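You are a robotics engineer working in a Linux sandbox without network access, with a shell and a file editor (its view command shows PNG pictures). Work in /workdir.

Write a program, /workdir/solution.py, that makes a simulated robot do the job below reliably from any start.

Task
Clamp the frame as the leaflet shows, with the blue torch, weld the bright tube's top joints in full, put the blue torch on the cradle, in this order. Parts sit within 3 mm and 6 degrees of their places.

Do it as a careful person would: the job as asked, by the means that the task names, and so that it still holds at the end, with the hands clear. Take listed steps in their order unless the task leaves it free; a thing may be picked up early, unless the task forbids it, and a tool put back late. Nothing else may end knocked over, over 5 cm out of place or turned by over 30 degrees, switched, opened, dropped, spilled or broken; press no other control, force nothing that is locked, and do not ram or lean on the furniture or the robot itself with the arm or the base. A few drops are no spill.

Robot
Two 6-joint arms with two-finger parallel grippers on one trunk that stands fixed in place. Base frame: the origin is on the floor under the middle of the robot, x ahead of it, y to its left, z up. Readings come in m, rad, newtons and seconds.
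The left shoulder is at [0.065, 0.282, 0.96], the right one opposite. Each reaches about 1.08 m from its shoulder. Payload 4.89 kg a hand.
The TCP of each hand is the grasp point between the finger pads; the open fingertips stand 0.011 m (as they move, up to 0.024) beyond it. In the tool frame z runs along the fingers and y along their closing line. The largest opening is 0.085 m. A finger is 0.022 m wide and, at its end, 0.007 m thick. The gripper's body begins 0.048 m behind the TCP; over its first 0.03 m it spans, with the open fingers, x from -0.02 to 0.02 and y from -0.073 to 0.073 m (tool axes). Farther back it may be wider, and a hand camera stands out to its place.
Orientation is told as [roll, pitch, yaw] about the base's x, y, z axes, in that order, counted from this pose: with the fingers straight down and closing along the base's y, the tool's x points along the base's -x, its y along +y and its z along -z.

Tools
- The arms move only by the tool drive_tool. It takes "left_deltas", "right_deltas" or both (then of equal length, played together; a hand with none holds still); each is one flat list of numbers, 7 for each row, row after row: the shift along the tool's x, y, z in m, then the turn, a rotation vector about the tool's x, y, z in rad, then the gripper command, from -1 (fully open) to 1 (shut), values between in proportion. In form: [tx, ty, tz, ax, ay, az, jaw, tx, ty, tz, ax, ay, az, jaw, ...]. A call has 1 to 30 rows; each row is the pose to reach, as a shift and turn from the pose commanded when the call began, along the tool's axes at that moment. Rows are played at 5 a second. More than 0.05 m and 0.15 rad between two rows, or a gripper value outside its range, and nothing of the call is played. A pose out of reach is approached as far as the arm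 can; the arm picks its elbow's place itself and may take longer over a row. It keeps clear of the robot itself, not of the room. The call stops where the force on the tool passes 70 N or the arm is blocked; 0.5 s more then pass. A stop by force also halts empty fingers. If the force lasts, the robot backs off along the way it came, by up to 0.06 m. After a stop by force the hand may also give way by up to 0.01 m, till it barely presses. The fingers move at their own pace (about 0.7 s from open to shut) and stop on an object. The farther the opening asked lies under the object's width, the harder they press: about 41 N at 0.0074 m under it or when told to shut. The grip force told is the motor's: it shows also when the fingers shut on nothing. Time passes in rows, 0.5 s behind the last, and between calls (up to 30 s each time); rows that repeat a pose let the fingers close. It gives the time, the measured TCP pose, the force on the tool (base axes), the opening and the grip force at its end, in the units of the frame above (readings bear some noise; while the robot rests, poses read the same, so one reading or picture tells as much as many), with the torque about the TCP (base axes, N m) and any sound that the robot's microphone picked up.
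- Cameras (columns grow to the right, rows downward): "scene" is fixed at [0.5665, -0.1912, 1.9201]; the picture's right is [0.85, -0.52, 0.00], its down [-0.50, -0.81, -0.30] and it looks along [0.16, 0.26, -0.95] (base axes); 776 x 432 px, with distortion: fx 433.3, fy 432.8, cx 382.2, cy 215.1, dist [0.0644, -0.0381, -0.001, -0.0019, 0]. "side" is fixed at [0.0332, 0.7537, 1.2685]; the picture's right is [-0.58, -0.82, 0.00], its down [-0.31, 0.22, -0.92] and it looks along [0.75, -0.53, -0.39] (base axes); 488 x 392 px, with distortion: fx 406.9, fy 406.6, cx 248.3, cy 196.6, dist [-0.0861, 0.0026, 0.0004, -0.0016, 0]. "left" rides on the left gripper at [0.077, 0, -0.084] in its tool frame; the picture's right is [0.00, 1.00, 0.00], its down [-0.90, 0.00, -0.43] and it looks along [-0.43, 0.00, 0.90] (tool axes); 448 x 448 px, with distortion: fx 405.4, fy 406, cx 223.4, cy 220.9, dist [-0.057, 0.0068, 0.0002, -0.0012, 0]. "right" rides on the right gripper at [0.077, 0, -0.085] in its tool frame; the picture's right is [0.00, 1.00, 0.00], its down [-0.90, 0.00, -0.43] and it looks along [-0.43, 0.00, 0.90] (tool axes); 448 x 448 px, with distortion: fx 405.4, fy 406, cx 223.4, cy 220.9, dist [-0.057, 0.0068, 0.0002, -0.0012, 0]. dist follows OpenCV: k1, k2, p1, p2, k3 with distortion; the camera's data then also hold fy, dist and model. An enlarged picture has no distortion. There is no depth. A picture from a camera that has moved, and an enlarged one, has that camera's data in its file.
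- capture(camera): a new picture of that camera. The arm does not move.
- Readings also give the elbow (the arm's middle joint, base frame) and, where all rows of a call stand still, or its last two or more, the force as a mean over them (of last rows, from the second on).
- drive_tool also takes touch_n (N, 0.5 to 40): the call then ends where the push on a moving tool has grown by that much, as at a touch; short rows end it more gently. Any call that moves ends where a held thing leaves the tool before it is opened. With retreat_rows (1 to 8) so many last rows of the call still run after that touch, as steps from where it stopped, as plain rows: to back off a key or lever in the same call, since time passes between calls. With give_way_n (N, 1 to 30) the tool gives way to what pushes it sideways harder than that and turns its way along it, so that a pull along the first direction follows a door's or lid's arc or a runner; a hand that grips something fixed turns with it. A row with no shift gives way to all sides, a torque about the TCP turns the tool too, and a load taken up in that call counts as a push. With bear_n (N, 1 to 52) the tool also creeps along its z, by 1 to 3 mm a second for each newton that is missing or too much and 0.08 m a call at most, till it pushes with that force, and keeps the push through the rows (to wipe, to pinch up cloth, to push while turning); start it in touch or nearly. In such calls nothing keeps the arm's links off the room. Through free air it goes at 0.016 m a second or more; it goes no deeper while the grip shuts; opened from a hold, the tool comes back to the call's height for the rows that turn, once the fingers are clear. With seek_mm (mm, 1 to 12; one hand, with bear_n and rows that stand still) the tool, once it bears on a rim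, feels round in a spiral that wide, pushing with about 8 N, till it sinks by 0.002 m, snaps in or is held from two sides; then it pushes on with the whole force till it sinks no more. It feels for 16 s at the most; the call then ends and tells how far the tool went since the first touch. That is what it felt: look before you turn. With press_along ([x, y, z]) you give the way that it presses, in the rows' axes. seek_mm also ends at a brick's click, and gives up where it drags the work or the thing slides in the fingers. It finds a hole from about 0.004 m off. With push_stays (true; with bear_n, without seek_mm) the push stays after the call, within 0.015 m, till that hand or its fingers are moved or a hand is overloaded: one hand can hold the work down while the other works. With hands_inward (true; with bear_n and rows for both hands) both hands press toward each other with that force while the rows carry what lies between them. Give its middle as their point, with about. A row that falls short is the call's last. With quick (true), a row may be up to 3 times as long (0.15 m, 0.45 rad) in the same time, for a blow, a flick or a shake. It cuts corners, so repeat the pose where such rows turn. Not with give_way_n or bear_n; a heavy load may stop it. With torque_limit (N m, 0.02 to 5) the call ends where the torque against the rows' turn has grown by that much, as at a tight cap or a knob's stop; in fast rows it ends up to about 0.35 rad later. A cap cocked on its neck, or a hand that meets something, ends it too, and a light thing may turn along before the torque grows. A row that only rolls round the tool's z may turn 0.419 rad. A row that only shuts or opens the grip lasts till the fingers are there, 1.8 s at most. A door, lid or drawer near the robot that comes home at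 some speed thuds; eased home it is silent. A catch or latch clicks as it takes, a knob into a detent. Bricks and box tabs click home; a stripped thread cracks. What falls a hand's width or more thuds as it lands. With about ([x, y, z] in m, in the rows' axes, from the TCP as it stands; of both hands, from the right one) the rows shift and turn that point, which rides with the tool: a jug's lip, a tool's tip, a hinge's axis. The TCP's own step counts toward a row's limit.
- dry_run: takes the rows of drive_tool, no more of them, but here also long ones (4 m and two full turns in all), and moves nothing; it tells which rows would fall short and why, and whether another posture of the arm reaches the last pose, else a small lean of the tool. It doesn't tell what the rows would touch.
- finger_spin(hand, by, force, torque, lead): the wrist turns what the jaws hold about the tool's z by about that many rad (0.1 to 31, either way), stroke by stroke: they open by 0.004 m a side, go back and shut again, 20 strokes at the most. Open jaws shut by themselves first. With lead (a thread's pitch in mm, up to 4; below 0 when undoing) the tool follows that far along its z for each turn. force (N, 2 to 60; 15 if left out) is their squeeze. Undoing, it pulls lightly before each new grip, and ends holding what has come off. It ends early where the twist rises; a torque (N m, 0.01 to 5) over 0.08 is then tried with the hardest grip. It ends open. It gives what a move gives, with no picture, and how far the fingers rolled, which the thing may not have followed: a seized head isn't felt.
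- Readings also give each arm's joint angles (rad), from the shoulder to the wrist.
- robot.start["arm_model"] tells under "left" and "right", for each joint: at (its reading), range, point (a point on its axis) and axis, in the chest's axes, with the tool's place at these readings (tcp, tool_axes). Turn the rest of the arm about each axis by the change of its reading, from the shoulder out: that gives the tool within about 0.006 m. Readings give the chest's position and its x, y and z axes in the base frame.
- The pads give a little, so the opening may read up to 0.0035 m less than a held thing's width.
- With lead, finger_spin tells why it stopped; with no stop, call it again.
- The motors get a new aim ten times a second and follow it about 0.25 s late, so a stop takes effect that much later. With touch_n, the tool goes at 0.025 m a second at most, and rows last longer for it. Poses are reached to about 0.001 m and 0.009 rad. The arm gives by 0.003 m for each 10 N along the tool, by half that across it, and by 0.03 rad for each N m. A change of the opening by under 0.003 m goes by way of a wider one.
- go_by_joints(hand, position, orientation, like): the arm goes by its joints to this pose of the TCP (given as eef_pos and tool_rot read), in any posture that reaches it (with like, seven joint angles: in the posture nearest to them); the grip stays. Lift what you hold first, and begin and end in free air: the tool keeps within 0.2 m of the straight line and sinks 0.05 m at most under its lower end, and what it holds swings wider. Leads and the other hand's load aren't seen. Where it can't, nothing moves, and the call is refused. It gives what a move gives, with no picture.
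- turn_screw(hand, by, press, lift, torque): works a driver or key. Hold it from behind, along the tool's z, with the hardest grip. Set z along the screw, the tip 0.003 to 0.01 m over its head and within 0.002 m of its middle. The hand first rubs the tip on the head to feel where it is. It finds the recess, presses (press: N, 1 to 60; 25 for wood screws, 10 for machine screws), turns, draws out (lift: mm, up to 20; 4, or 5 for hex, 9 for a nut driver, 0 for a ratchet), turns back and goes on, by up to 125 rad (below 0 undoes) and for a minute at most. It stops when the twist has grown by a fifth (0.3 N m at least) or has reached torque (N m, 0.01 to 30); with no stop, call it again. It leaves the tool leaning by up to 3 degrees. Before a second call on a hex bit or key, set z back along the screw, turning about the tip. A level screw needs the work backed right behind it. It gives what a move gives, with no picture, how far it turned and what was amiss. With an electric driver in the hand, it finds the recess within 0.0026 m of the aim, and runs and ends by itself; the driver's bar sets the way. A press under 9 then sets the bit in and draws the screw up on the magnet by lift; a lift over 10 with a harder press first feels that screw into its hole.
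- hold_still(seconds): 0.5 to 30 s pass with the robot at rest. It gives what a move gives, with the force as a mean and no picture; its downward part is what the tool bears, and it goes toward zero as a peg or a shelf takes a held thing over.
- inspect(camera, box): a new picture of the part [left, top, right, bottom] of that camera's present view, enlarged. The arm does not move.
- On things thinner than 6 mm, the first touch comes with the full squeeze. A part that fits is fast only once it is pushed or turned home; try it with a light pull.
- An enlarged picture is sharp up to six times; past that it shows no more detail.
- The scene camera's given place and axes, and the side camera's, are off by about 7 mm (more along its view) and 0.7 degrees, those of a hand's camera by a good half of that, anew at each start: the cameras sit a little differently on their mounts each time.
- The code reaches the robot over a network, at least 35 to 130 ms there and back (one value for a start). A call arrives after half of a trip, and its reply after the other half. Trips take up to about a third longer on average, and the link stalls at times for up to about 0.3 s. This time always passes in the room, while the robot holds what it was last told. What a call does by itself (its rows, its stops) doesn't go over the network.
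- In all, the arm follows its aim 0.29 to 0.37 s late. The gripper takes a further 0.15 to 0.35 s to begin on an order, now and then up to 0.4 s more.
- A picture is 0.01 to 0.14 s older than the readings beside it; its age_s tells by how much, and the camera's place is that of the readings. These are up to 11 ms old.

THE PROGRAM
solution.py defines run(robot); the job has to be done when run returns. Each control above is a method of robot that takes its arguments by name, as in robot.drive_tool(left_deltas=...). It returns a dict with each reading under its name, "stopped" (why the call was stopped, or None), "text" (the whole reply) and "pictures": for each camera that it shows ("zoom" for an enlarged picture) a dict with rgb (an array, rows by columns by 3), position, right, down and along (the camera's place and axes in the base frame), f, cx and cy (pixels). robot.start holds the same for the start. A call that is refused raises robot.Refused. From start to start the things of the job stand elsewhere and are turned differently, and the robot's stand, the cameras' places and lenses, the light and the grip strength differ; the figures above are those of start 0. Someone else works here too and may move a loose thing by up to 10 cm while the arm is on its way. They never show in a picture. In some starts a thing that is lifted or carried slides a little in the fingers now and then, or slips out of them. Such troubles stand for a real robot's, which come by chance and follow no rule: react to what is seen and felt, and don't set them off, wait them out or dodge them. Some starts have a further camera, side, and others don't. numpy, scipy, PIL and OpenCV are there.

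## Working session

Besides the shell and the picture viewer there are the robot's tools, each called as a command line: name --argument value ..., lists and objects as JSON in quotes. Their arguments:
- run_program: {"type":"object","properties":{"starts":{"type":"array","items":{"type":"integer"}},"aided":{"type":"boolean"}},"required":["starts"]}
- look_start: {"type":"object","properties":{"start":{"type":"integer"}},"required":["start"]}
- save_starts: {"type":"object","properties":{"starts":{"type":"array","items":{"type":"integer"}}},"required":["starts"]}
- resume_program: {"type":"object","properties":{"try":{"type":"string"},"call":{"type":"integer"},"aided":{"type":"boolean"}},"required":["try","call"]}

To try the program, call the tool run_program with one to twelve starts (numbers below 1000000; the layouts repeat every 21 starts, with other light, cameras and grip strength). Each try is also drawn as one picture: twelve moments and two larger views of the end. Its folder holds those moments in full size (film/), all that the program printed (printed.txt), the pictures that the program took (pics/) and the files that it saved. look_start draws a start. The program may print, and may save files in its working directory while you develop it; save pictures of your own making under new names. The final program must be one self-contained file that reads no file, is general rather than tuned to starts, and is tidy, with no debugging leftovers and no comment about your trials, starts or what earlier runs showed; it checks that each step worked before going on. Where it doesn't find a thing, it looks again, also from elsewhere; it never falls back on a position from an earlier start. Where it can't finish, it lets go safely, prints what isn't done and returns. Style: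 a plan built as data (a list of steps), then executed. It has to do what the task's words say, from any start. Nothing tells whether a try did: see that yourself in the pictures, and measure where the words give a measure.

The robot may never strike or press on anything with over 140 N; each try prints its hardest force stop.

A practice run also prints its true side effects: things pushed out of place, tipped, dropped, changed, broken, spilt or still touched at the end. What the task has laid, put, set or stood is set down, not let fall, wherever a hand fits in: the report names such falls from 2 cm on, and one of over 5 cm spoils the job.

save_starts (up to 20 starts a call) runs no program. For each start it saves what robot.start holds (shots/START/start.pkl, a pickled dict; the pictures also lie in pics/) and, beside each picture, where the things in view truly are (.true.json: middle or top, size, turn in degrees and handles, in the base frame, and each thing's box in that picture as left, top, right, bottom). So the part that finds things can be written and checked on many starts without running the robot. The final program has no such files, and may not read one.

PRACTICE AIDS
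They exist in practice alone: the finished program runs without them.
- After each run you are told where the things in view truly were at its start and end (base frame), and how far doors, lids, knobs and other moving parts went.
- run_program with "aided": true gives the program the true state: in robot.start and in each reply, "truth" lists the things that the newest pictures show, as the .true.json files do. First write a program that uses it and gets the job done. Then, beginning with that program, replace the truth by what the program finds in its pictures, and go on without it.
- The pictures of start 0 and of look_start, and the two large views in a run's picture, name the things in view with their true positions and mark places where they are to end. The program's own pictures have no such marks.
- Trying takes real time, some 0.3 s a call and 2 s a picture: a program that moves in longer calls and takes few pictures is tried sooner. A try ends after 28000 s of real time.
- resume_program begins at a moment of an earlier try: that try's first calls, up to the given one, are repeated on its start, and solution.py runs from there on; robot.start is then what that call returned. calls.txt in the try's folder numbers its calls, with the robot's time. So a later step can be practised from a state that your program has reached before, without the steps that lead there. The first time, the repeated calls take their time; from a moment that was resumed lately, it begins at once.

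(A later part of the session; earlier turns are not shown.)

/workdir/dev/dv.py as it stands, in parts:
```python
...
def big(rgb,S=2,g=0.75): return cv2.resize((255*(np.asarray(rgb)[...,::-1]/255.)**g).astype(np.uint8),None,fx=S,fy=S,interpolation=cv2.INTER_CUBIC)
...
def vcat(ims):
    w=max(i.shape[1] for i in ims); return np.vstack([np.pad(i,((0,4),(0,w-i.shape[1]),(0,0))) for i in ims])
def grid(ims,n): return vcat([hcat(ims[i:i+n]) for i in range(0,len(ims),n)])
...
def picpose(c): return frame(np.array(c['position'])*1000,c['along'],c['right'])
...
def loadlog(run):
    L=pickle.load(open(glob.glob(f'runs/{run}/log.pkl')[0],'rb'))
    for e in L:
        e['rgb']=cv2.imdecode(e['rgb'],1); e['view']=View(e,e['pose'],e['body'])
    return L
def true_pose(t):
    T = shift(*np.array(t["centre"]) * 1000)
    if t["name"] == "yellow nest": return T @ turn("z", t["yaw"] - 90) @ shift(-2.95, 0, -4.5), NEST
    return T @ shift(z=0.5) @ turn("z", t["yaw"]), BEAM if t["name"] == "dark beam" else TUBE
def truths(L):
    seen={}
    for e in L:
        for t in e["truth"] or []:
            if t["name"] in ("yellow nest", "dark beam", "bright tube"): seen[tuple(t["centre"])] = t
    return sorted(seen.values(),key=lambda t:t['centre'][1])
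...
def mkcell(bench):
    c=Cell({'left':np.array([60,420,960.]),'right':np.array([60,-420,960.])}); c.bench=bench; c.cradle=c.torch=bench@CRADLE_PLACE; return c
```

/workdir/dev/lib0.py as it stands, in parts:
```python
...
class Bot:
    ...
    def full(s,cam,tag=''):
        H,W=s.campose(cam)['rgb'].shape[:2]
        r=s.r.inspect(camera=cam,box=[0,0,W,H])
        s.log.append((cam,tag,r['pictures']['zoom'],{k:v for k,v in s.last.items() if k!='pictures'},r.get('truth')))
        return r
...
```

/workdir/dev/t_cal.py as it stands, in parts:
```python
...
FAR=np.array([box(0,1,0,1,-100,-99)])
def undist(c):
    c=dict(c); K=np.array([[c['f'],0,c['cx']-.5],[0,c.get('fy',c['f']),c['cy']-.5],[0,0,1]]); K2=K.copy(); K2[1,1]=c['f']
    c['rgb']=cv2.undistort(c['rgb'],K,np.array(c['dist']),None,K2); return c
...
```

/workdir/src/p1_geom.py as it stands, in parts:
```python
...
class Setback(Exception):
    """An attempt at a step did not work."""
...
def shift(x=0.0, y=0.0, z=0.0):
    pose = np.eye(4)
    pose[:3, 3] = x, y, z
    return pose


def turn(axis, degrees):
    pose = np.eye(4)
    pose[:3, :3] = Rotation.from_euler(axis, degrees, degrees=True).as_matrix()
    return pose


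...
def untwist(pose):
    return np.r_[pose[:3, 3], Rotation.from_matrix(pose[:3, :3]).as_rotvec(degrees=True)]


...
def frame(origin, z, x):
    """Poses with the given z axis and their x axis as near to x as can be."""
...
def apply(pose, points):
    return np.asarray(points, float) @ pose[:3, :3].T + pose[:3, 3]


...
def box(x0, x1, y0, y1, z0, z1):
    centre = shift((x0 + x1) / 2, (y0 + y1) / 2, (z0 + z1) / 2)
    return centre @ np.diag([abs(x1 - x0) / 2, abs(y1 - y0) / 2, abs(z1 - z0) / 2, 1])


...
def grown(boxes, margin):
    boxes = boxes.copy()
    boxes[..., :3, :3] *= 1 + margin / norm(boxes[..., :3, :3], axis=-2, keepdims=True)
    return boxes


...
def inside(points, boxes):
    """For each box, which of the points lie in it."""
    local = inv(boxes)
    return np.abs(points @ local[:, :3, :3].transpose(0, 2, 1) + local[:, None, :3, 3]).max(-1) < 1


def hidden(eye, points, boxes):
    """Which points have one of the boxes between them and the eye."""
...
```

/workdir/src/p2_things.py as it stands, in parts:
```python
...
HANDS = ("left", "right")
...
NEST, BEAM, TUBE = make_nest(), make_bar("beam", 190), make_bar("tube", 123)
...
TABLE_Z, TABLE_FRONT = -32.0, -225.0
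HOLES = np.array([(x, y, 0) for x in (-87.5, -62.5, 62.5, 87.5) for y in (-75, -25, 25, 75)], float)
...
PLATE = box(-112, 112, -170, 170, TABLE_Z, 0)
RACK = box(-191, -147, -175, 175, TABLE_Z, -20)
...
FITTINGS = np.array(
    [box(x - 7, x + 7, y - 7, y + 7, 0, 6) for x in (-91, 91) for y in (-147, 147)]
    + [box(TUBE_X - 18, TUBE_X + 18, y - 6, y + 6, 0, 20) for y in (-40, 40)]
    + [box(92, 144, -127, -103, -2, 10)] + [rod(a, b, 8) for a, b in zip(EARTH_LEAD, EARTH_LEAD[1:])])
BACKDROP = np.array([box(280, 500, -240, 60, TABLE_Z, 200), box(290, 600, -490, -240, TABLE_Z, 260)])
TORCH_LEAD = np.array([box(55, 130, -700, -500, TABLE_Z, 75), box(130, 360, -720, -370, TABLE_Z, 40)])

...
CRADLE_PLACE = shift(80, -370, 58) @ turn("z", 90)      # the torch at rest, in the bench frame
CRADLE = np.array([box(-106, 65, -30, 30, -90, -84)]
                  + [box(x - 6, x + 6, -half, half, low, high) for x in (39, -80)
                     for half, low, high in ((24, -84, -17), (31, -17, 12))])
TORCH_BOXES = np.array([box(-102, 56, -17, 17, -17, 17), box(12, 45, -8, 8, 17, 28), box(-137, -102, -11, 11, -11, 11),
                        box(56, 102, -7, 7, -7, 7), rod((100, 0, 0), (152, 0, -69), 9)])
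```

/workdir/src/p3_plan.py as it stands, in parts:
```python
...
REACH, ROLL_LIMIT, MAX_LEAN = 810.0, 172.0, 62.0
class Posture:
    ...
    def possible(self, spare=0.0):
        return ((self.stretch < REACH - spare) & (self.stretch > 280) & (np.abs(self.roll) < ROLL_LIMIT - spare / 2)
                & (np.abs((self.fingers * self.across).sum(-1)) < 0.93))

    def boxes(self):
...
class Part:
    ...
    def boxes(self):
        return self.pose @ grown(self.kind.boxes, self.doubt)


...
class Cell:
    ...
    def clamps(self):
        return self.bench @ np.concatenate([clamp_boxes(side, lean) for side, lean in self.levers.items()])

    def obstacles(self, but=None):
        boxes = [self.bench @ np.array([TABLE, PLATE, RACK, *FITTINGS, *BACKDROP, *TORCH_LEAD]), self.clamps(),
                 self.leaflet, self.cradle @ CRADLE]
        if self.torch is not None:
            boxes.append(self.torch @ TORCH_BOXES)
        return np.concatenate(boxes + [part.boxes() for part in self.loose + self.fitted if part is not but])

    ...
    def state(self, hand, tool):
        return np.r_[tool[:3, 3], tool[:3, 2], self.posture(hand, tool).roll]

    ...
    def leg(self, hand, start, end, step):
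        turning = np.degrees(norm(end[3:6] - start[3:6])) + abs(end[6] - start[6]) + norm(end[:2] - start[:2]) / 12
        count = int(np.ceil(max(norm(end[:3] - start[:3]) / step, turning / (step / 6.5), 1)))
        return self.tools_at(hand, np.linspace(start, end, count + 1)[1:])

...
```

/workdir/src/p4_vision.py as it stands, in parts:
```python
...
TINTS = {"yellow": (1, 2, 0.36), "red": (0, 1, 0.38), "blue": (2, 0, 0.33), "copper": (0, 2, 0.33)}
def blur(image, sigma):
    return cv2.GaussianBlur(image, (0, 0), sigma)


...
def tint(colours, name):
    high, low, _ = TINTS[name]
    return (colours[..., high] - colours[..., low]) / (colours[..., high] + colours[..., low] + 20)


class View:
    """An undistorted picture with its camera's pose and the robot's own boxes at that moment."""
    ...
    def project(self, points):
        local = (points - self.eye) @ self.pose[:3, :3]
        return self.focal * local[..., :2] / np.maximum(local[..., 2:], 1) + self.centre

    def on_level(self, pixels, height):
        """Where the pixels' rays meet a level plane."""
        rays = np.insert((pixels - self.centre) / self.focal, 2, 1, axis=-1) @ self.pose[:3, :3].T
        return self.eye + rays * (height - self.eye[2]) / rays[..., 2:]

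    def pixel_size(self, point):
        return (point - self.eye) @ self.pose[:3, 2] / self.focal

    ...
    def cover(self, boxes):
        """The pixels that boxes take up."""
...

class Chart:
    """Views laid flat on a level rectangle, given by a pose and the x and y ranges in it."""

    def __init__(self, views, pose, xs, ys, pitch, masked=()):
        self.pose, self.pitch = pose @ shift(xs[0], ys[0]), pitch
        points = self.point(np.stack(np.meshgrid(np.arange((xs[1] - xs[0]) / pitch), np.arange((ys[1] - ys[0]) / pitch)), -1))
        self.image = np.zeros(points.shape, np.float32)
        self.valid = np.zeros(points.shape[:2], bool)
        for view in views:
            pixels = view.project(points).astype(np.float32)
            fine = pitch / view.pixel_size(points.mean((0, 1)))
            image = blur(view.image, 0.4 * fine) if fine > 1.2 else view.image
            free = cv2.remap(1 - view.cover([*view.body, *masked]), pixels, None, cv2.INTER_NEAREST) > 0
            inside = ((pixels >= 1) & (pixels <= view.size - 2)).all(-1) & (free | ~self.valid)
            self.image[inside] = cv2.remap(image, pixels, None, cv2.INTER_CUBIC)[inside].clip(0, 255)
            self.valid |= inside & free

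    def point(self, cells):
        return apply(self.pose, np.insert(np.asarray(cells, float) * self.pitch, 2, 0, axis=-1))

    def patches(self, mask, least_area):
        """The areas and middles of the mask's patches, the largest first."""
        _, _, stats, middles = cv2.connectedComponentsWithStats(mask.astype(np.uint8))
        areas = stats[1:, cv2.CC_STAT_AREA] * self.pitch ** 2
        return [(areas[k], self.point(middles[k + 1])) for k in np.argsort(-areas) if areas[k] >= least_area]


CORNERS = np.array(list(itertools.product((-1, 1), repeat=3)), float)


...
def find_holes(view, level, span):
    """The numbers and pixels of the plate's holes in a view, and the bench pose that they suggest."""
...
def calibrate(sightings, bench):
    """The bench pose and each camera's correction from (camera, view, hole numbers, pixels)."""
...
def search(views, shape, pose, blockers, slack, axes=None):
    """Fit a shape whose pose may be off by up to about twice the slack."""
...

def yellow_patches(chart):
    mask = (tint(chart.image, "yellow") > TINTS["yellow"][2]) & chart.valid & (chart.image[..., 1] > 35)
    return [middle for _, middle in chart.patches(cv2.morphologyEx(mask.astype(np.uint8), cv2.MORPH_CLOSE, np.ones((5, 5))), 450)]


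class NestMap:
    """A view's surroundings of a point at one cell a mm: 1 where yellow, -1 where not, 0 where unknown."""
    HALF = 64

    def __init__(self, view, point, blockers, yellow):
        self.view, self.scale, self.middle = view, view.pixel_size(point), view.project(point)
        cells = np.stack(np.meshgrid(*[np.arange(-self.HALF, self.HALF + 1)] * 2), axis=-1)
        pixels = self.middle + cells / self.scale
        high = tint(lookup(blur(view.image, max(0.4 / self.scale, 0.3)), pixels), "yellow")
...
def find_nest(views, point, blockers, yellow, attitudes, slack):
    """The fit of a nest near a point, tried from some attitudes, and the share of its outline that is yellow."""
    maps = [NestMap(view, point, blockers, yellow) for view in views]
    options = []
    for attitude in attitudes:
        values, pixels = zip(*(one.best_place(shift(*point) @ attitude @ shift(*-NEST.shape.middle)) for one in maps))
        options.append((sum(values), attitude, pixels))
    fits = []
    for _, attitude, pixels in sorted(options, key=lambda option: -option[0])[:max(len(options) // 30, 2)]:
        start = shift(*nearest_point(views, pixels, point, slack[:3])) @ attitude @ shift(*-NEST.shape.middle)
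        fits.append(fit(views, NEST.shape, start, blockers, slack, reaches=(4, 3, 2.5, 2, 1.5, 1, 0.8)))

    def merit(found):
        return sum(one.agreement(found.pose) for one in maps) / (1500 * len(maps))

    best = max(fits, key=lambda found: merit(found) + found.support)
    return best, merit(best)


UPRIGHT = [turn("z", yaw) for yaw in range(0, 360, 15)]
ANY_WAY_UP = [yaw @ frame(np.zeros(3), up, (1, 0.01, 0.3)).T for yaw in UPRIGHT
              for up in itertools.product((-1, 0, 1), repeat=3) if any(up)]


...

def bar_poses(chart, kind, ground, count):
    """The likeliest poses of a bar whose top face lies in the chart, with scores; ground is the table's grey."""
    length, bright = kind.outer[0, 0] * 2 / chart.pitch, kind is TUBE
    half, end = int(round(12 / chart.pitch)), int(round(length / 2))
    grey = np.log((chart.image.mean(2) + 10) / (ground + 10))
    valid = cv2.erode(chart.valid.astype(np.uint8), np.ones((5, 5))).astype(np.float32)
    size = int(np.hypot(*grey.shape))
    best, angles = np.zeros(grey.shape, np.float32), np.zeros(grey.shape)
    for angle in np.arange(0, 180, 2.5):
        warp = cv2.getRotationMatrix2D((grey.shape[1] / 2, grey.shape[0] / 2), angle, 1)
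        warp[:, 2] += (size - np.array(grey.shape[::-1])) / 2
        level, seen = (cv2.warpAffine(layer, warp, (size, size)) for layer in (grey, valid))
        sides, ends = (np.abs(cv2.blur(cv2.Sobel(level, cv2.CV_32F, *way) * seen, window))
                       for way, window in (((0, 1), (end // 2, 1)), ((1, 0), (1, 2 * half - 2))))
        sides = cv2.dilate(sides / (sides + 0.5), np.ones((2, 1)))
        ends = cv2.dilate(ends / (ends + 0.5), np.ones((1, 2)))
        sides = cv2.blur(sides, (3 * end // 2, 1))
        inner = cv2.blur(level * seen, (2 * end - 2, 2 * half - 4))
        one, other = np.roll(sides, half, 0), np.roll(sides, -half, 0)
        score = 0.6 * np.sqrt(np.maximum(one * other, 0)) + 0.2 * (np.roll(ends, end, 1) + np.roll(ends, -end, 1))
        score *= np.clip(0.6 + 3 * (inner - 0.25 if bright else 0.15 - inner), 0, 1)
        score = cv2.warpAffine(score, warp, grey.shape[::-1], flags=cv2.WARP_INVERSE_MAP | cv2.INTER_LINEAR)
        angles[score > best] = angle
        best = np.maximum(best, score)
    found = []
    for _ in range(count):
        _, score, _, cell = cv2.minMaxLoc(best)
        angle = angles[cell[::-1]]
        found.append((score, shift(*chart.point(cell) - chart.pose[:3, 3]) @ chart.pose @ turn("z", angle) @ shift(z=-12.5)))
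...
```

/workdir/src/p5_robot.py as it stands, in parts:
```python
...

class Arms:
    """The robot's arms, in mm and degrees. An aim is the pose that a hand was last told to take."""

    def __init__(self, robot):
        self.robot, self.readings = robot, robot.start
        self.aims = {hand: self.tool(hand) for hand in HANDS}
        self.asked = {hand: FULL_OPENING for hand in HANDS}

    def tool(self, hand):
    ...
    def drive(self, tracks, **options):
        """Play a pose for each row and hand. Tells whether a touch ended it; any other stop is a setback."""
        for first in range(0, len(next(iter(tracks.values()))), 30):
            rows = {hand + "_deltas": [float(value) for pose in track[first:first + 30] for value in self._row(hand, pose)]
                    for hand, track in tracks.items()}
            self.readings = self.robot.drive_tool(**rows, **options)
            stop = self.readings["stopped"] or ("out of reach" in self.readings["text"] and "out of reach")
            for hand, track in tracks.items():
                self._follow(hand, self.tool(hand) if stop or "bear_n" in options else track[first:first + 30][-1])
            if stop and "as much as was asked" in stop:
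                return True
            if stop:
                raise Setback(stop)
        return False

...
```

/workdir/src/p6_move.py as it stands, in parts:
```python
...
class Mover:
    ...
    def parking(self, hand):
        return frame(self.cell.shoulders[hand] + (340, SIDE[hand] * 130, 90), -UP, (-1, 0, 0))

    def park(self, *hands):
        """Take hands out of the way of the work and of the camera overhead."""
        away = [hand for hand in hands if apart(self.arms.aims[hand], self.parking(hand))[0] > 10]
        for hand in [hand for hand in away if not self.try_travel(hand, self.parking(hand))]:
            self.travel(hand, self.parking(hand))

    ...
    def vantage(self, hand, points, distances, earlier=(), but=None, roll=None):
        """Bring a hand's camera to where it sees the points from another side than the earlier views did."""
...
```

View /workdir/m1.png

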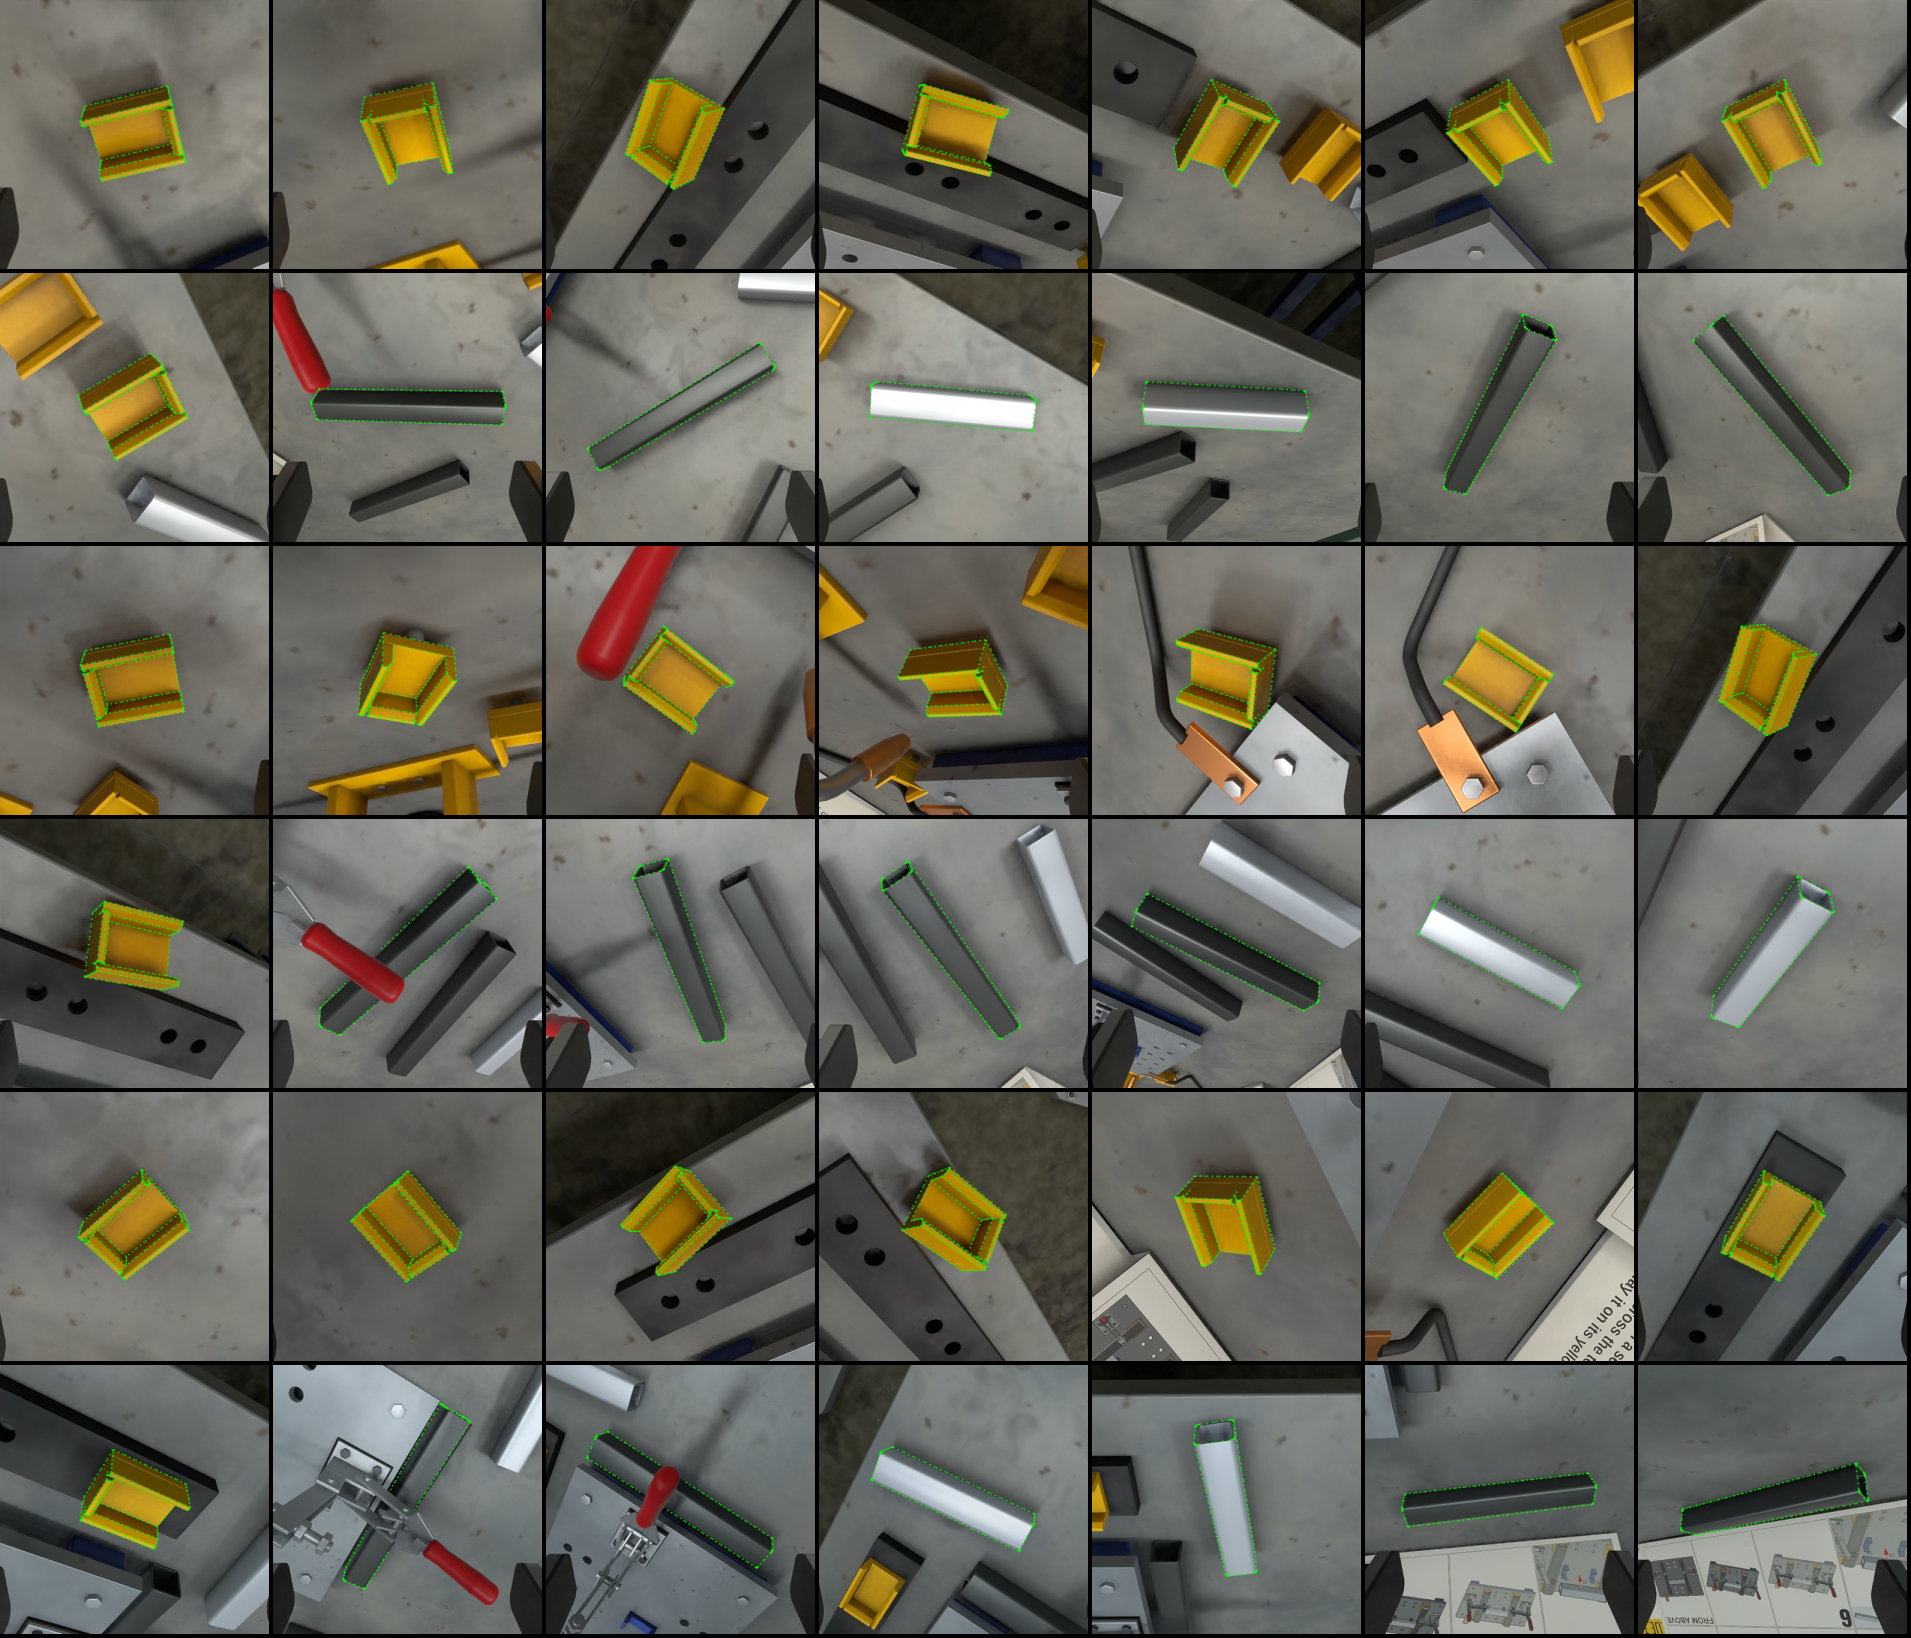

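```bash
cd /workdir; python3 - <<'EOF'
p='src/p3_plan.py'; s=open(p).read()
s=s.replace('''        return ((self.stretch < REACH - spare) & (self.stretch > 280) & (np.abs(self.roll) < ROLL_LIMIT - spare / 2)
                & (np.abs((self.fingers * self.across).sum(-1)) < 0.93))''','''        folded = self.side * (self.fingers * self.across).sum(-1)
        return ((self.stretch < REACH - spare) & (self.stretch > 280) & (np.abs(self.roll) < ROLL_LIMIT - spare / 2)
                & (folded > -0.93) & (folded < 0.79 - spare / 500))''')
open(p,'w').write(s)
p='src/p5_robot.py'; s=open(p).read()
s=s.replace("len(next(iter(tracks.values()))), 30)","len(next(iter(tracks.values()))), ROWS)").replace("first + 30","first + ROWS").replace('class Arms:','ROWS = 24      # to a call, so that it turns the tool by less than half a turn\n\n\nclass Arms:')
open(p,'w').write(s)
EOF
cat > dev/t_lf.py <<'EOF'
exec(open('dev/t_cal.py').read())
ims=[]
for s in range(10):
    d=pickle.load(open(f'shots/{s}/start.pkl','rb')); c=undist(d['pictures']['scene']); v=View(c,picpose(c),FAR)
    b=find_holes(v,shift(850,0,770),450)[2]
    ch=Chart([v],b@shift(z=TABLE_Z),(100,440),(-260,640),2.0); I=blur(ch.image,1)
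    warm=(I[...,0]+I[...,1]-2*I[...,2])/(I.sum(2)+30); 
    ims.append(vcat([big(ch.image,1)[::-1],big(np.dstack([np.clip(128+warm*1000,0,255)]*3),1,1)[::-1]]))
cv2.imwrite('m1.png',grid(ims,10))
EOF
python3 dev/t_lf.py
```

```text
0 31 (16, array([838.8, 105.7, 756.1,   0. ,   0. ,  -0.5])) 0.43
1 25 (13, array([851.6,  48. , 767.3,   0. ,   0. ,  -0.3])) 0.41
2 17 (16, array([895.7, -67.3, 773.1,   0. ,   0. ,  -0.8])) 0.26
3 23 (16, array([866.9,   1.9, 772.2,   0. ,   0. ,   0. ])) 0.41
4 33 (16, array([842.4, -51.5, 774.4,   0. ,   0. ,   0.1])) 0.31
5 26 (16, array([833. ,  51.3, 757.3,   0. ,   0. ,  -0.5])) 0.47
6 24 (16, array([841.6, 102.4, 778.5,   0. ,   0. ,  -0.4])) 0.26
7 22 (16, array([833.2,  -0.8, 768.5,   0. ,   0. ,  -0.8])) 0.3
8 25 (16, array([844.8,  63.9, 765. ,   0. ,   0. ,  -0.6])) 0.53
9 26 (16, array([834.5, 110.2, 781.2,   0. ,   0. ,   0.5])) 0.27
left (16, array([848.9, 101.2, 771.7,   0. ,   0. ,  -0.2])) 0.55
left None 0.4
left (15, array([848.5, 101. , 772.8,   0. ,   0. ,  -0.2])) 0.41
left None 0.4
left None 0.41
left (16, array([847.1,  96.8, 772.5,   0. ,   0. ,  -0.3])) 0.38
left None 0.38
left None 0.4
right (16, array([842.6, 105.2, 777.8,   0. ,   0. ,   0.2])) 0.44
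right None 0.37
right None 0.37
right (13, array([838.2, 101.5, 774.7,   0. ,   0. ,   0.2])) 0.41
right None 0.33
right None 0.33
[844.81 100.04 772.43   0.     0.    -0.01] {'left': array([-0.75, -2.24, -2.55,  0.14, -0.02, -0.2 ]), 'right': array([-3.64,  0.19,  4.65,  0.3 , -0.26, -0.11])} 0.1966495801020958 0.5048222541809082
[844.84 100.11 771.99   0.     0.    -0.09] {'left': array([-0.55, -2.77, -2.18,  0.11, -0.08, -0.15]), 'right': array([-3.28, -0.14,  4.89,  0.32, -0.31, -0.  ])} 0.07562077427051779
{'left': array([-0.8 , -2.3 , -2.3 ,  0.19, -0.07, -0.11]), 'right': array([-3.8 , -0.3 ,  5.2 ,  0.34, -0.29,  0.03])}
```

View /workdir/m1.png

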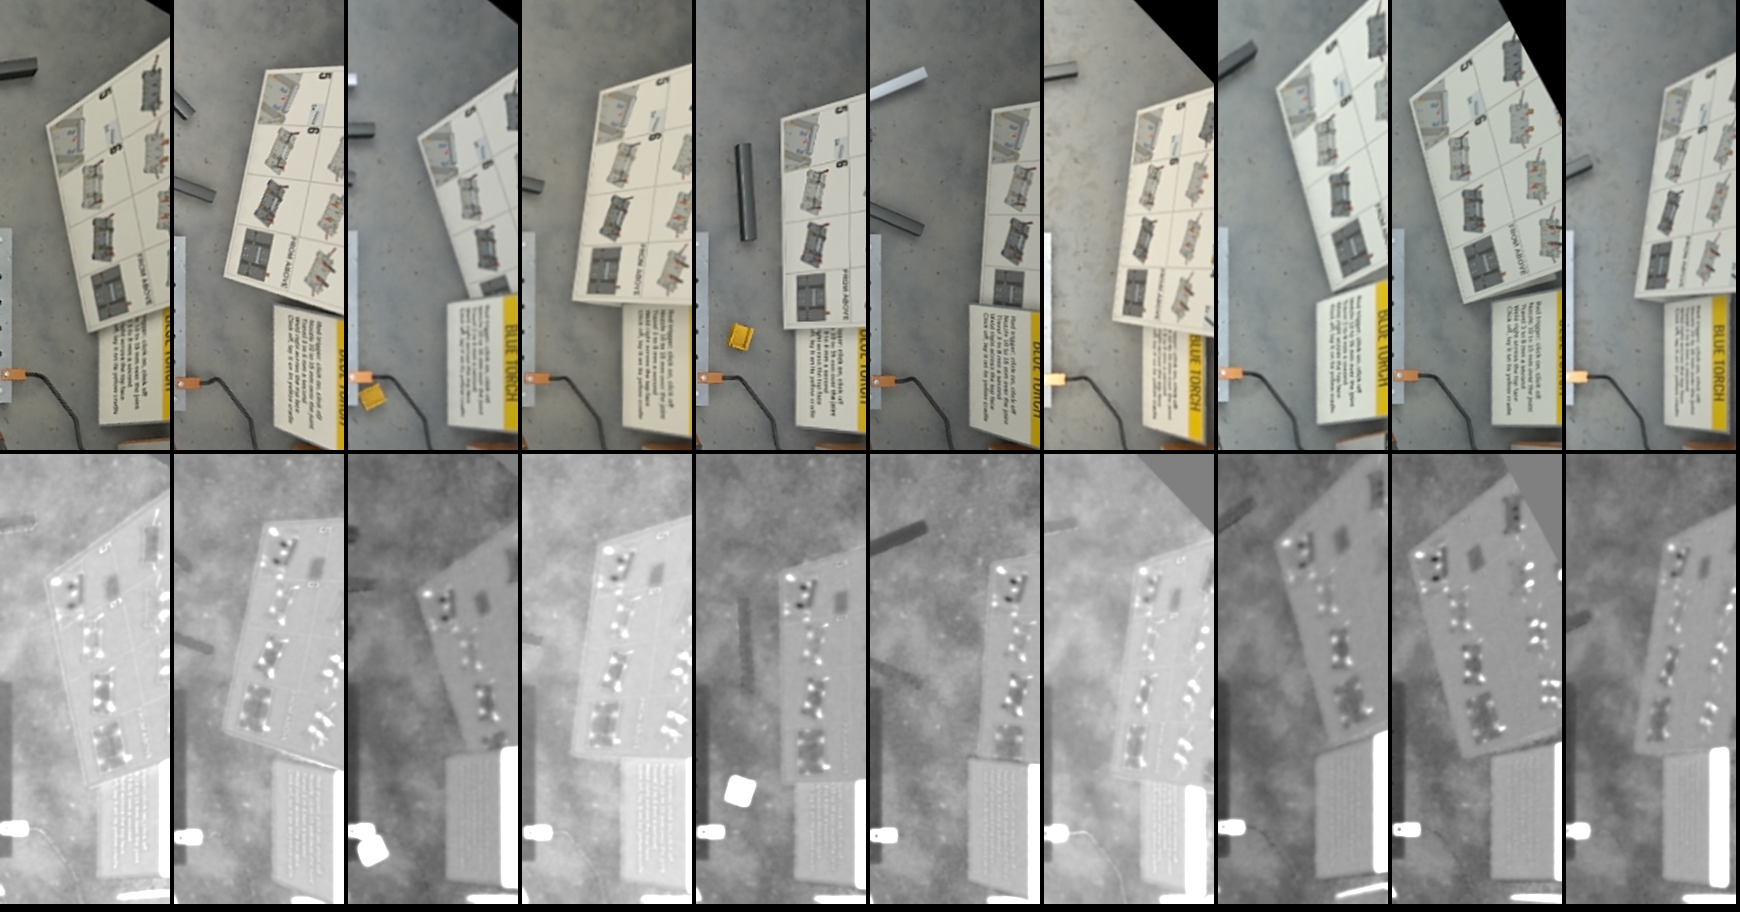

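```bash
cd /workdir; python3 - <<'EOF'
p='src/p4_vision.py'; s=open(p).read()
a=s.index('def yellow_patches('); b=s.index('class NestMap:')
s=s[:a]+'''def yellowest(chart, masked):
    """The middle of the chart's fullest yellow patch of a nest's size, and how much of it is yellow."""
    yellow = (tint(chart.image, "yellow") > TINTS["yellow"][2]) & (chart.image[..., 1] > 35) & chart.free(masked)
    _, share, _, cell = cv2.minMaxLoc(blur(yellow.astype(np.float32), 13 / chart.pitch))
    return chart.point(cell), share


'''+s[b:]
a=s.index('class Chart:'); b=s.index('CORNERS = ')
s=s[:a]+'''class Chart:
    """Views laid flat on a level rectangle, given by a pose and the x and y ranges in it."""

    def __init__(self, views, pose, xs, ys, pitch):
        self.pose, self.pitch = pose @ shift(xs[0], ys[0]), pitch
        cells = np.meshgrid(np.arange((xs[1] - xs[0]) / pitch), np.arange((ys[1] - ys[0]) / pitch))
        points = self.point(np.stack(cells, axis=-1))
        self.image = np.zeros(points.shape, np.float32)
        self.sources = np.full(points.shape[:2], -1)
        self.maps = [(view, view.project(points).astype(np.float32)) for view in views]
        for number, (view, pixels) in enumerate(self.maps):
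            fine = pitch / view.pixel_size(points.mean((0, 1)))
            image = blur(view.image, 0.4 * fine) if fine > 1.2 else view.image
            shown = cv2.remap(1 - view.cover(view.body), pixels, None, cv2.INTER_NEAREST) > 0
            shown &= ((pixels >= 1) & (pixels <= view.size - 2)).all(-1)
            self.image[shown] = cv2.remap(image, pixels, None, cv2.INTER_CUBIC)[shown].clip(0, 255)
            self.sources[shown] = number
        self.valid = self.sources >= 0

    def point(self, cells):
        return apply(self.pose, np.insert(np.asarray(cells, float) * self.pitch, 2, 0, axis=-1))

    def free(self, boxes):
        """The cells that show something other than these boxes."""
        return np.any([(cv2.remap(view.cover(boxes), pixels, None, cv2.INTER_NEAREST) == 0) & (self.sources == number)
                       for number, (view, pixels) in enumerate(self.maps)], axis=0)


'''+s[b:]
s=s.replace('''UPRIGHT = [turn("z", yaw) for yaw in range(0, 360, 15)]
ANY_WAY_UP = [yaw @ frame(np.zeros(3), up, (1, 0.01, 0.3)).T for yaw in UPRIGHT
''','''UPRIGHT = [turn("z", yaw) for yaw in range(0, 360, 15)]
ON_ITS_PINS = [yaw @ turn("x", roll) for yaw in UPRIGHT for roll in (0, 36, -36)]
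ANY_WAY_UP = [yaw @ frame(np.zeros(3), up, (1, 0.01, 0.3)).T for yaw in UPRIGHT
''')
s=s.replace("[:max(len(options) // 30, 2)]","[:3 + len(options) // 50]")
s=s.replace('''def bar_poses(chart, kind, ground, count):
    """The likeliest poses of a bar whose top face lies in the chart, with scores; ground is the table's grey."""''','''def bar_poses(chart, kind, masked, count):
    """The likeliest poses of a bar whose top face lies in the chart, with scores."""''')
s=s.replace('''    grey = np.log((chart.image.mean(2) + 10) / (ground + 10))
    valid = cv2.erode(chart.valid.astype(np.uint8), np.ones((5, 5))).astype(np.float32)
''','''    valid = (cv2.erode(chart.valid.astype(np.uint8), np.ones((5, 5))) * chart.free(masked)).astype(np.float32)
    grey = np.log(chart.image.mean(2) + 10)
    grey -= blur(grey * valid, 50 / chart.pitch) / (blur(valid, 50 / chart.pitch) + 1e-6)
''')
s=s.replace("(inner - 0.25 if bright else 0.15 - inner)","(inner - 0.15 if bright else 0.05 - inner)")
s+='''

def leaflet_foot(chart):
    """The pose of the nearest long edge across the chart behind which it gets brighter, and how clear it is."""
    rise = cv2.Sobel(blur(np.log(chart.image.mean(2) + 10), 2 / chart.pitch), cv2.CV_32F, 1, 0) / (8 * chart.pitch)
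    rise = np.clip(rise / 0.012, 0, 1) * cv2.erode(chart.valid.astype(np.uint8), np.ones((9, 9)))
    half, options = int(LEAFLET_WIDTH / 2 / chart.pitch), []
    for angle in range(-30, 31):
        end = half * np.array([-np.sin(np.radians(angle)), np.cos(np.radians(angle))])
        line = cv2.line(np.zeros((2 * half + 1,) * 2, np.float32), *np.int32([half - end, half + end]), 1)
        clear = cv2.filter2D(rise, -1, line / line.sum(), borderType=cv2.BORDER_CONSTANT)
        _, score, _, cell = cv2.minMaxLoc(clear - np.arange(clear.shape[1]) * chart.pitch / 700)
        options.append((score, cell, angle, clear[cell[::-1]]))
    _, cell, angle, clear = max(options)
    return chart.pose @ shift(*np.multiply(cell, chart.pitch)) @ turn("z", angle), clear
'''
open(p,'w').write(s)
p='src/p2_things.py'; s=open(p).read()
s=s.replace("TORCH_LEAD = ","""LEAFLET_WIDTH = 420.0
LEAFLET = np.array([turn("y", 27) @ box(-6, 200, -LEAFLET_WIDTH / 2 - 30, LEAFLET_WIDTH / 2 + 30, -5, 340)])
TORCH_LEAD = """)
open(p,'w').write(s)
EOF
cat > dev/t_lf.py <<'EOF'
__name__='x'; exec(open('dev/t_cal.py').read())
ims=[]
for s in range(10):
    d=pickle.load(open(f'shots/{s}/start.pkl','rb')); c=undist(d['pictures']['scene']); v=View(c,picpose(c),FAR)
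    b=find_holes(v,shift(850,0,770),450)[2]; t0=time.time()
    ch=Chart([v],b@shift(z=TABLE_Z),(125,440),(-200,640),2.0); P,cl=leaflet_foot(ch)
    im=big(ch.image,1); e=apply(inv(ch.pose)@P,[[0,-210,0],[0,210,0]])[:,:2]/2; cv2.line(im,*e.astype(int).tolist(),(0,255,0),1)
    print(s,untwist(inv(b)@P),round(cl,2),round(time.time()-t0,1)); ims.append(im[::-1])
cv2.imwrite('m1.png',grid(ims,10))
EOF
python3 dev/t_lf.py
cat > src/p7_survey.py <<'EOF'


# --------------------------------------------------------------------------------- knowing the cell

STOCK = {NEST: 4, BEAM: 2, TUBE: 1}
WORKTOP = ((-245, 270), (-560, 640))      # the part of the table on which parts are looked for
ON_A_LEVEL = (4, 3, 0.3, 0.1, 0.1, 1.5)   # the slack of a bar that lies flat, in its own axes


class Surveyor(Mover):
    """Finds the fixture and the things around it."""

    def in_bench(self, points):
        return apply(self.cell.bench, points)

    def blockers(self, but=None):
        """What may hide a part from a camera."""
        return np.concatenate([self.cell.bench @ grown(PLATE[None], -1), self.cell.obstacles(but)[3:]])

    def yellow(self, but=None):
        nests = [part.boxes() for part in self.cell.loose + self.cell.fitted if part.kind is NEST and part is not but]
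        return np.concatenate([self.cell.cradle @ grown(CRADLE, 4), *nests])

    def find_fixture(self):
        """Find the plate from overhead, calibrate all cameras by its holes and note where the leaflet stands."""
        cell = self.cell
        tracks = {hand: cell.leg(hand, cell.state(hand, self.arms.aims[hand]), cell.state(hand, self.parking(hand)), 44)
                  for hand in HANDS}
        rows = max(map(len, tracks.values())) + 1
        self.arms.drive({hand: [*track, *[track[-1]] * rows][:rows] for hand, track in tracks.items()})
        whole = self.view("scene")
        found = find_holes(whole, shift(850, 0, 770), 450)
        if found is None:
            raise Setback("the fixture plate is not in sight")
        cell.bench = found[2]
        foot, clear = leaflet_foot(Chart([whole], cell.bench @ shift(z=TABLE_Z), (125, 440), (-200, 640), 2.0))
        foot = inv(cell.bench) @ foot if clear > 0.5 else shift(135, 220, TABLE_Z)
        cell.leaflet, cell.cradle, cell.torch = (cell.bench @ thing for thing in (foot @ LEAFLET, CRADLE_PLACE, CRADLE_PLACE))
        sightings = self.sight_holes("scene", 60)
        for hand in HANDS:
            earlier = []
            for roll in (-10, -100, 0, 90, -60, 50):
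                if len(earlier) < 4 and self.vantage(hand, self.in_bench(HOLES), (300, 340), earlier, roll=roll):
                    new = self.sight_holes(hand, 25)
                    earlier += [view for _, view, _, _ in new]
                    sightings += new
            self.park(hand)
        bench, corrections, error = calibrate(sightings, cell.bench)
        print("calibration", len(sightings), error, untwist(bench), {k: untwist(v) for k, v in corrections.items()})
        if error > 0.5 or len(sightings) < 7 or len(corrections) < 3:
            raise Setback("the cameras do not agree on the plate's holes")
        for camera, correction in corrections.items():
            self.cameras.mounts[camera] = self.cameras.mounts[camera] @ correction
        cell.bench = bench
        cell.leaflet, cell.cradle, cell.torch = (cell.bench @ thing for thing in (foot @ LEAFLET, CRADLE_PLACE, CRADLE_PLACE))

    def sight_holes(self, camera, margin):
        view = self.view(camera, self.in_bench(HOLES), margin)
        found = find_holes(view, self.cell.bench, 170)
        return [] if found is None else [(camera, view, *found[:2])]

    def overhead_views(self):
        self.park(*HANDS)
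        return [self.view("scene", self.in_bench([(x, y + dy, TABLE_Z) for x in WORKTOP[0] for dy in (-205, 205)]))
                for y in (-355, 40, 435)]

    def level_under(self, point):
        return 0.0 if inside(point[None], self.cell.bench @ grown(PLATE[None], 2) @ np.diag([1, 1, 9, 1])).any() else TABLE_Z

    def missing(self, kind):
        return STOCK[kind] - sum(part.kind is kind for part in self.cell.loose + self.cell.fitted)

    def spot_parts(self, views):
        """Add the loose parts that the views show, as far as any are missing."""
        cell = self.cell
        chart = Chart(views, cell.bench @ shift(z=TABLE_Z + 25), *WORKTOP, 1.5)
        backdrop = np.concatenate([cell.bench @ BACKDROP, cell.leaflet])
        for _ in range(self.missing(NEST)):
            point, share = yellowest(chart, np.concatenate([grown(self.yellow(), 3), backdrop]))
            if share > 0.25:
                view = clearest(views, point)
                point = view.on_level(view.project(point), cell.bench[2, 3] + self.level_under(point) + 21)
                found, merit = find_nest([view], point, self.blockers(), self.yellow(), ON_ITS_PINS, (6, 6, 1, 5, 5, 15))
                print("   nest", apply(inv(cell.bench), point), round(share, 2), round(found.support, 2), round(merit, 2))
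                cell.loose.append(Part(NEST, found.pose, 3.0))
        for kind in (TUBE, BEAM):
            fixed = np.concatenate([backdrop, cell.bench @ grown(np.array([RACK, *FITTINGS]), 3), cell.clamps(),
                                    cell.cradle @ CRADLE, cell.torch @ TORCH_BOXES])
            taken = [grown(part.boxes(), 2) for part in cell.loose + cell.fitted]
            fits = []
            for score, pose in bar_poses(chart, kind, np.concatenate([fixed, *taken]), 5) if self.missing(kind) else []:
                view = clearest(views, pose[:3, 3])
                top = view.on_level(view.project(pose[:3, 3]), cell.bench[2, 3] + self.level_under(pose[:3, 3]) + 12.5)
                pose = shift(*top - pose[:3, 3]) @ pose
                found = search([view], kind.shape, pose, self.blockers(), ON_A_LEVEL, pose)
                print("  ", kind.name, apply(inv(cell.bench), found.pose[:3, 3]), round(score, 2), round(found.support, 2), round(found.length))
                fits.append((score * found.support, found.pose))
            for merit, pose in sorted(fits, key=lambda option: -option[0])[:self.missing(kind)]:
                if merit > 0.15:
                    cell.loose.append(Part(kind, pose, 2.0))


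def clearest(views, point):
    """The view that has a point nearest to its middle."""
    return min(views, key=lambda view: np.abs(view.project(point) / view.size - 0.5).max() + hidden(view.eye, point[None], view.body)[0])
EOF
cat >> dev/dv.py <<'EOF'
def mkjob(bench):
    j=Surveyor.__new__(Surveyor); j.cell=mkcell(bench); j.loads=dict.fromkeys(HANDS); return j
EOF
cat > dev/t_sv.py <<'EOF'
exec(open('dev/dv.py').read())
ims=[]
for run in sys.argv[1:]:
    L=loadlog(run); E=[e for e in L if e['tag']=='survey'][:3]; V=[e['view'] for e in E]; j=mkjob(E[0]['bench']); c=j.cell
    foot,cl=leaflet_foot(Chart(V,c.bench@shift(z=TABLE_Z),(125,440),(-200,640),2.0)); c.leaflet=foot@LEAFLET if cl>0.5 else c.bench@shift(280,220,TABLE_Z)@LEAFLET
    t0=time.time(); print(run); j.spot_parts(V); print('time',round(time.time()-t0,1))
    for t in truths(L):
        P,k=true_pose(t); q=[p for p in c.loose if p.kind is k]
        p=min(q,key=lambda p:norm(p.pose[:3,3]-P[:3,3])) if q else None
        print('    ',k.name,t['tilt'],p and untwist(inv(P)@p.pose))
EOF
python3 dev/t_sv.py 009_start0 009_start2 009_start4
```

```text
0 [231. 182. -32.   0.   0.  11.] 1.0 1.1
1 [239. 292. -32.   0.   0. -11.] 1.0 1.1
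2 [297. 182. -32.   0.   0.  17.] 0.91 0.9
3 [225. 246. -32.   0.   0.  -8.] 1.0 1.0
4 [269. 192. -32.   0.   0.   1.] 1.0 1.1
5 [329. 216. -32.   0.   0.  -4.] 0.95 1.1
6 [257. 208. -32.   0.   0.  -7.] 1.0 1.1
7 [267. 264. -32.   0.   0.  15.] 1.0 1.1
8 [185. 238. -32.   0.   0.  15.] 1.0 0.8
9 [265. 250. -32.   0.   0.  -8.] 1.0 1.0
009_start0
   nest [-174.1  274.4  -11. ] 0.83 0.89 1.05
   nest [-160.6  206.7  -11. ] 0.82 0.86 1.01
   nest [-211.8   35.1  -11. ] 0.81 0.84 1.15
   nest [ -73.3 -277.9  -11. ] 0.75 0.77 0.9
   tube [-170.1  393.5  -19.5] 0.82 0.64 389
   tube [ -99.7 -109.4   12.5] 0.49 0.54 389
   tube [-99.6 -17.   12.5] 0.47 0.57 389
   tube [-222.4  -52.5  -19.5] 0.44 0.54 379
   tube [-102.2   98.5   12.5] 0.43 0.52 389
   beam [ 70.  482.8 -19.6] 0.86 0.87 523
   beam [-12.  352.6 -19.6] 0.73 0.83 476
   beam [-23.  332.2 -19.5] 0.72 0.52 456
   beam [ 66.5 458.9 -19.5] 0.68 0.49 523
   beam [-109.9 -107.2  -19.5] 0.45 0.36 286
time 13.3
     nest 0 [-1.3  0.4 -1.4  1.9  1.5 -0.2]
     nest 36 [ 0.1  2.8  2.5 36.1 -0.2  0.2]
     nest 0 [-0.5 -1.  -1.3 -1.1 -0.3  0.5]
     nest 0 [-0.5 -0.7 -1.3 -0.6 -1.5  0.9]
     beam 0 [ 0.4 -0.6 -0.5 -0.   0.   0.1]
     tube 0 [ 0.5  2.1 -0.4  0.   0.  -1.8]
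     beam 0 [ -0.2  -0.9  -0.5  -0.    0.  179.9]
009_start2
   nest [-216.9   66.1  -11. ] 0.81 0.72 1.12
   nest [ 141.4 -153.6  -11. ] 0.78 0.71 0.96
   nest [ -75.4 -296.6  -11. ] 0.77 0.7 0.94
   nest [  13.4 -260.5  -11. ] 0.77 0.71 0.93
   tube [ 51.4 470.3 -19.5] 0.83 0.86 389
   tube [ -99.4 -107.4   12.5] 0.45 0.6 342
   tube [-219.7  -40.   -19.5] 0.4 0.5 389
   tube [-99.5  -9.8  12.5] 0.38 0.53 389
   tube [-219.5 -158.3  -19.5] 0.38 0.49 342
   beam [ 55.2 372.7 -19.6] 0.71 0.85 523
   beam [ 17.  297.4 -19.6] 0.71 0.83 466
   beam [ 55.8 349.2 -19.5] 0.58 0.51 523
   beam [ 15.3 273.7 -19.5] 0.48 0.51 456
   beam [ 27.9 318.1 -19.5] 0.47 0.39 523
time 13.5
     nest 0 [ 1.   0.8 -1.4  1.3 -1.6 -1.3]
     nest 0 [-0.3 -0.1 -1.  -0.2  4.6  1. ]
     nest 0 [-1.1  0.3 -1.1 -0.3  0.8 -1.7]
     nest 36 [-0.9  2.2  3.4 38.7  2.8 -1. ]
     beam 0 [ 0.3 -0.5 -0.4 -0.  -0.  -0.1]
     beam 0 [-0.1  0.9 -0.4  0.   0.   0.2]
     tube 0 [-0.  -0.6 -0.3  0.   0.  -0.1]
009_start4
   nest [-217.4 -116.2  -11. ] 0.81 0.85 1.11
   nest [-125.7 -341.8  -11. ] 0.8 0.91 1.11
   nest [-167.8  132.   -11. ] 0.77 0.83 0.98
   nest [173.6 -36.5 -11. ] 0.76 0.86 1.1
   tube [-155.1  241.1  -19.5] 0.84 0.75 389
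   tube [-100.3  -33.    12.5] 0.53 0.5 342
   tube [-100.3  114.7   12.5] 0.49 0.5 389
   tube [-83.5 114.3  12.5] 0.38 0.39 389
   tube [ -87.9 -116.5   12.5] 0.34 0.32 380
   beam [-14.1 191.3 -19.5] 0.84 0.73 443
   beam [-115.5  -57.8   12.5] 0.51 0.24 476
   beam [-123.3   63.1   12.5] 0.5 0.25 466
   beam [-25.6 167.9  12.5] 0.43 0.46 423
   beam [ 69.8 -17.1  12.5] 0.41 0.28 476
time 13.2
     nest 0 [ 0.2 -1.  -0.9 -0.2 -0.6 -0. ]
     nest 36 [  0.3  -2.1   2.8 -35.9  -0.2  -0.4]
     nest 0 [-0.4  0.7 -1.   0.9  0.9  0.9]
     nest 0 [-2.2  2.7 -1.5  7.4  4.8  0.8]
     beam 0 [   0.2    0.7   -0.2    0.     0.  -179.9]
     tube 0 [   0.4    1.    -0.2    0.    -0.  -179.3]
     beam 0 [-45.1 210.9  -0.2   0.    0.  -93.9]
```

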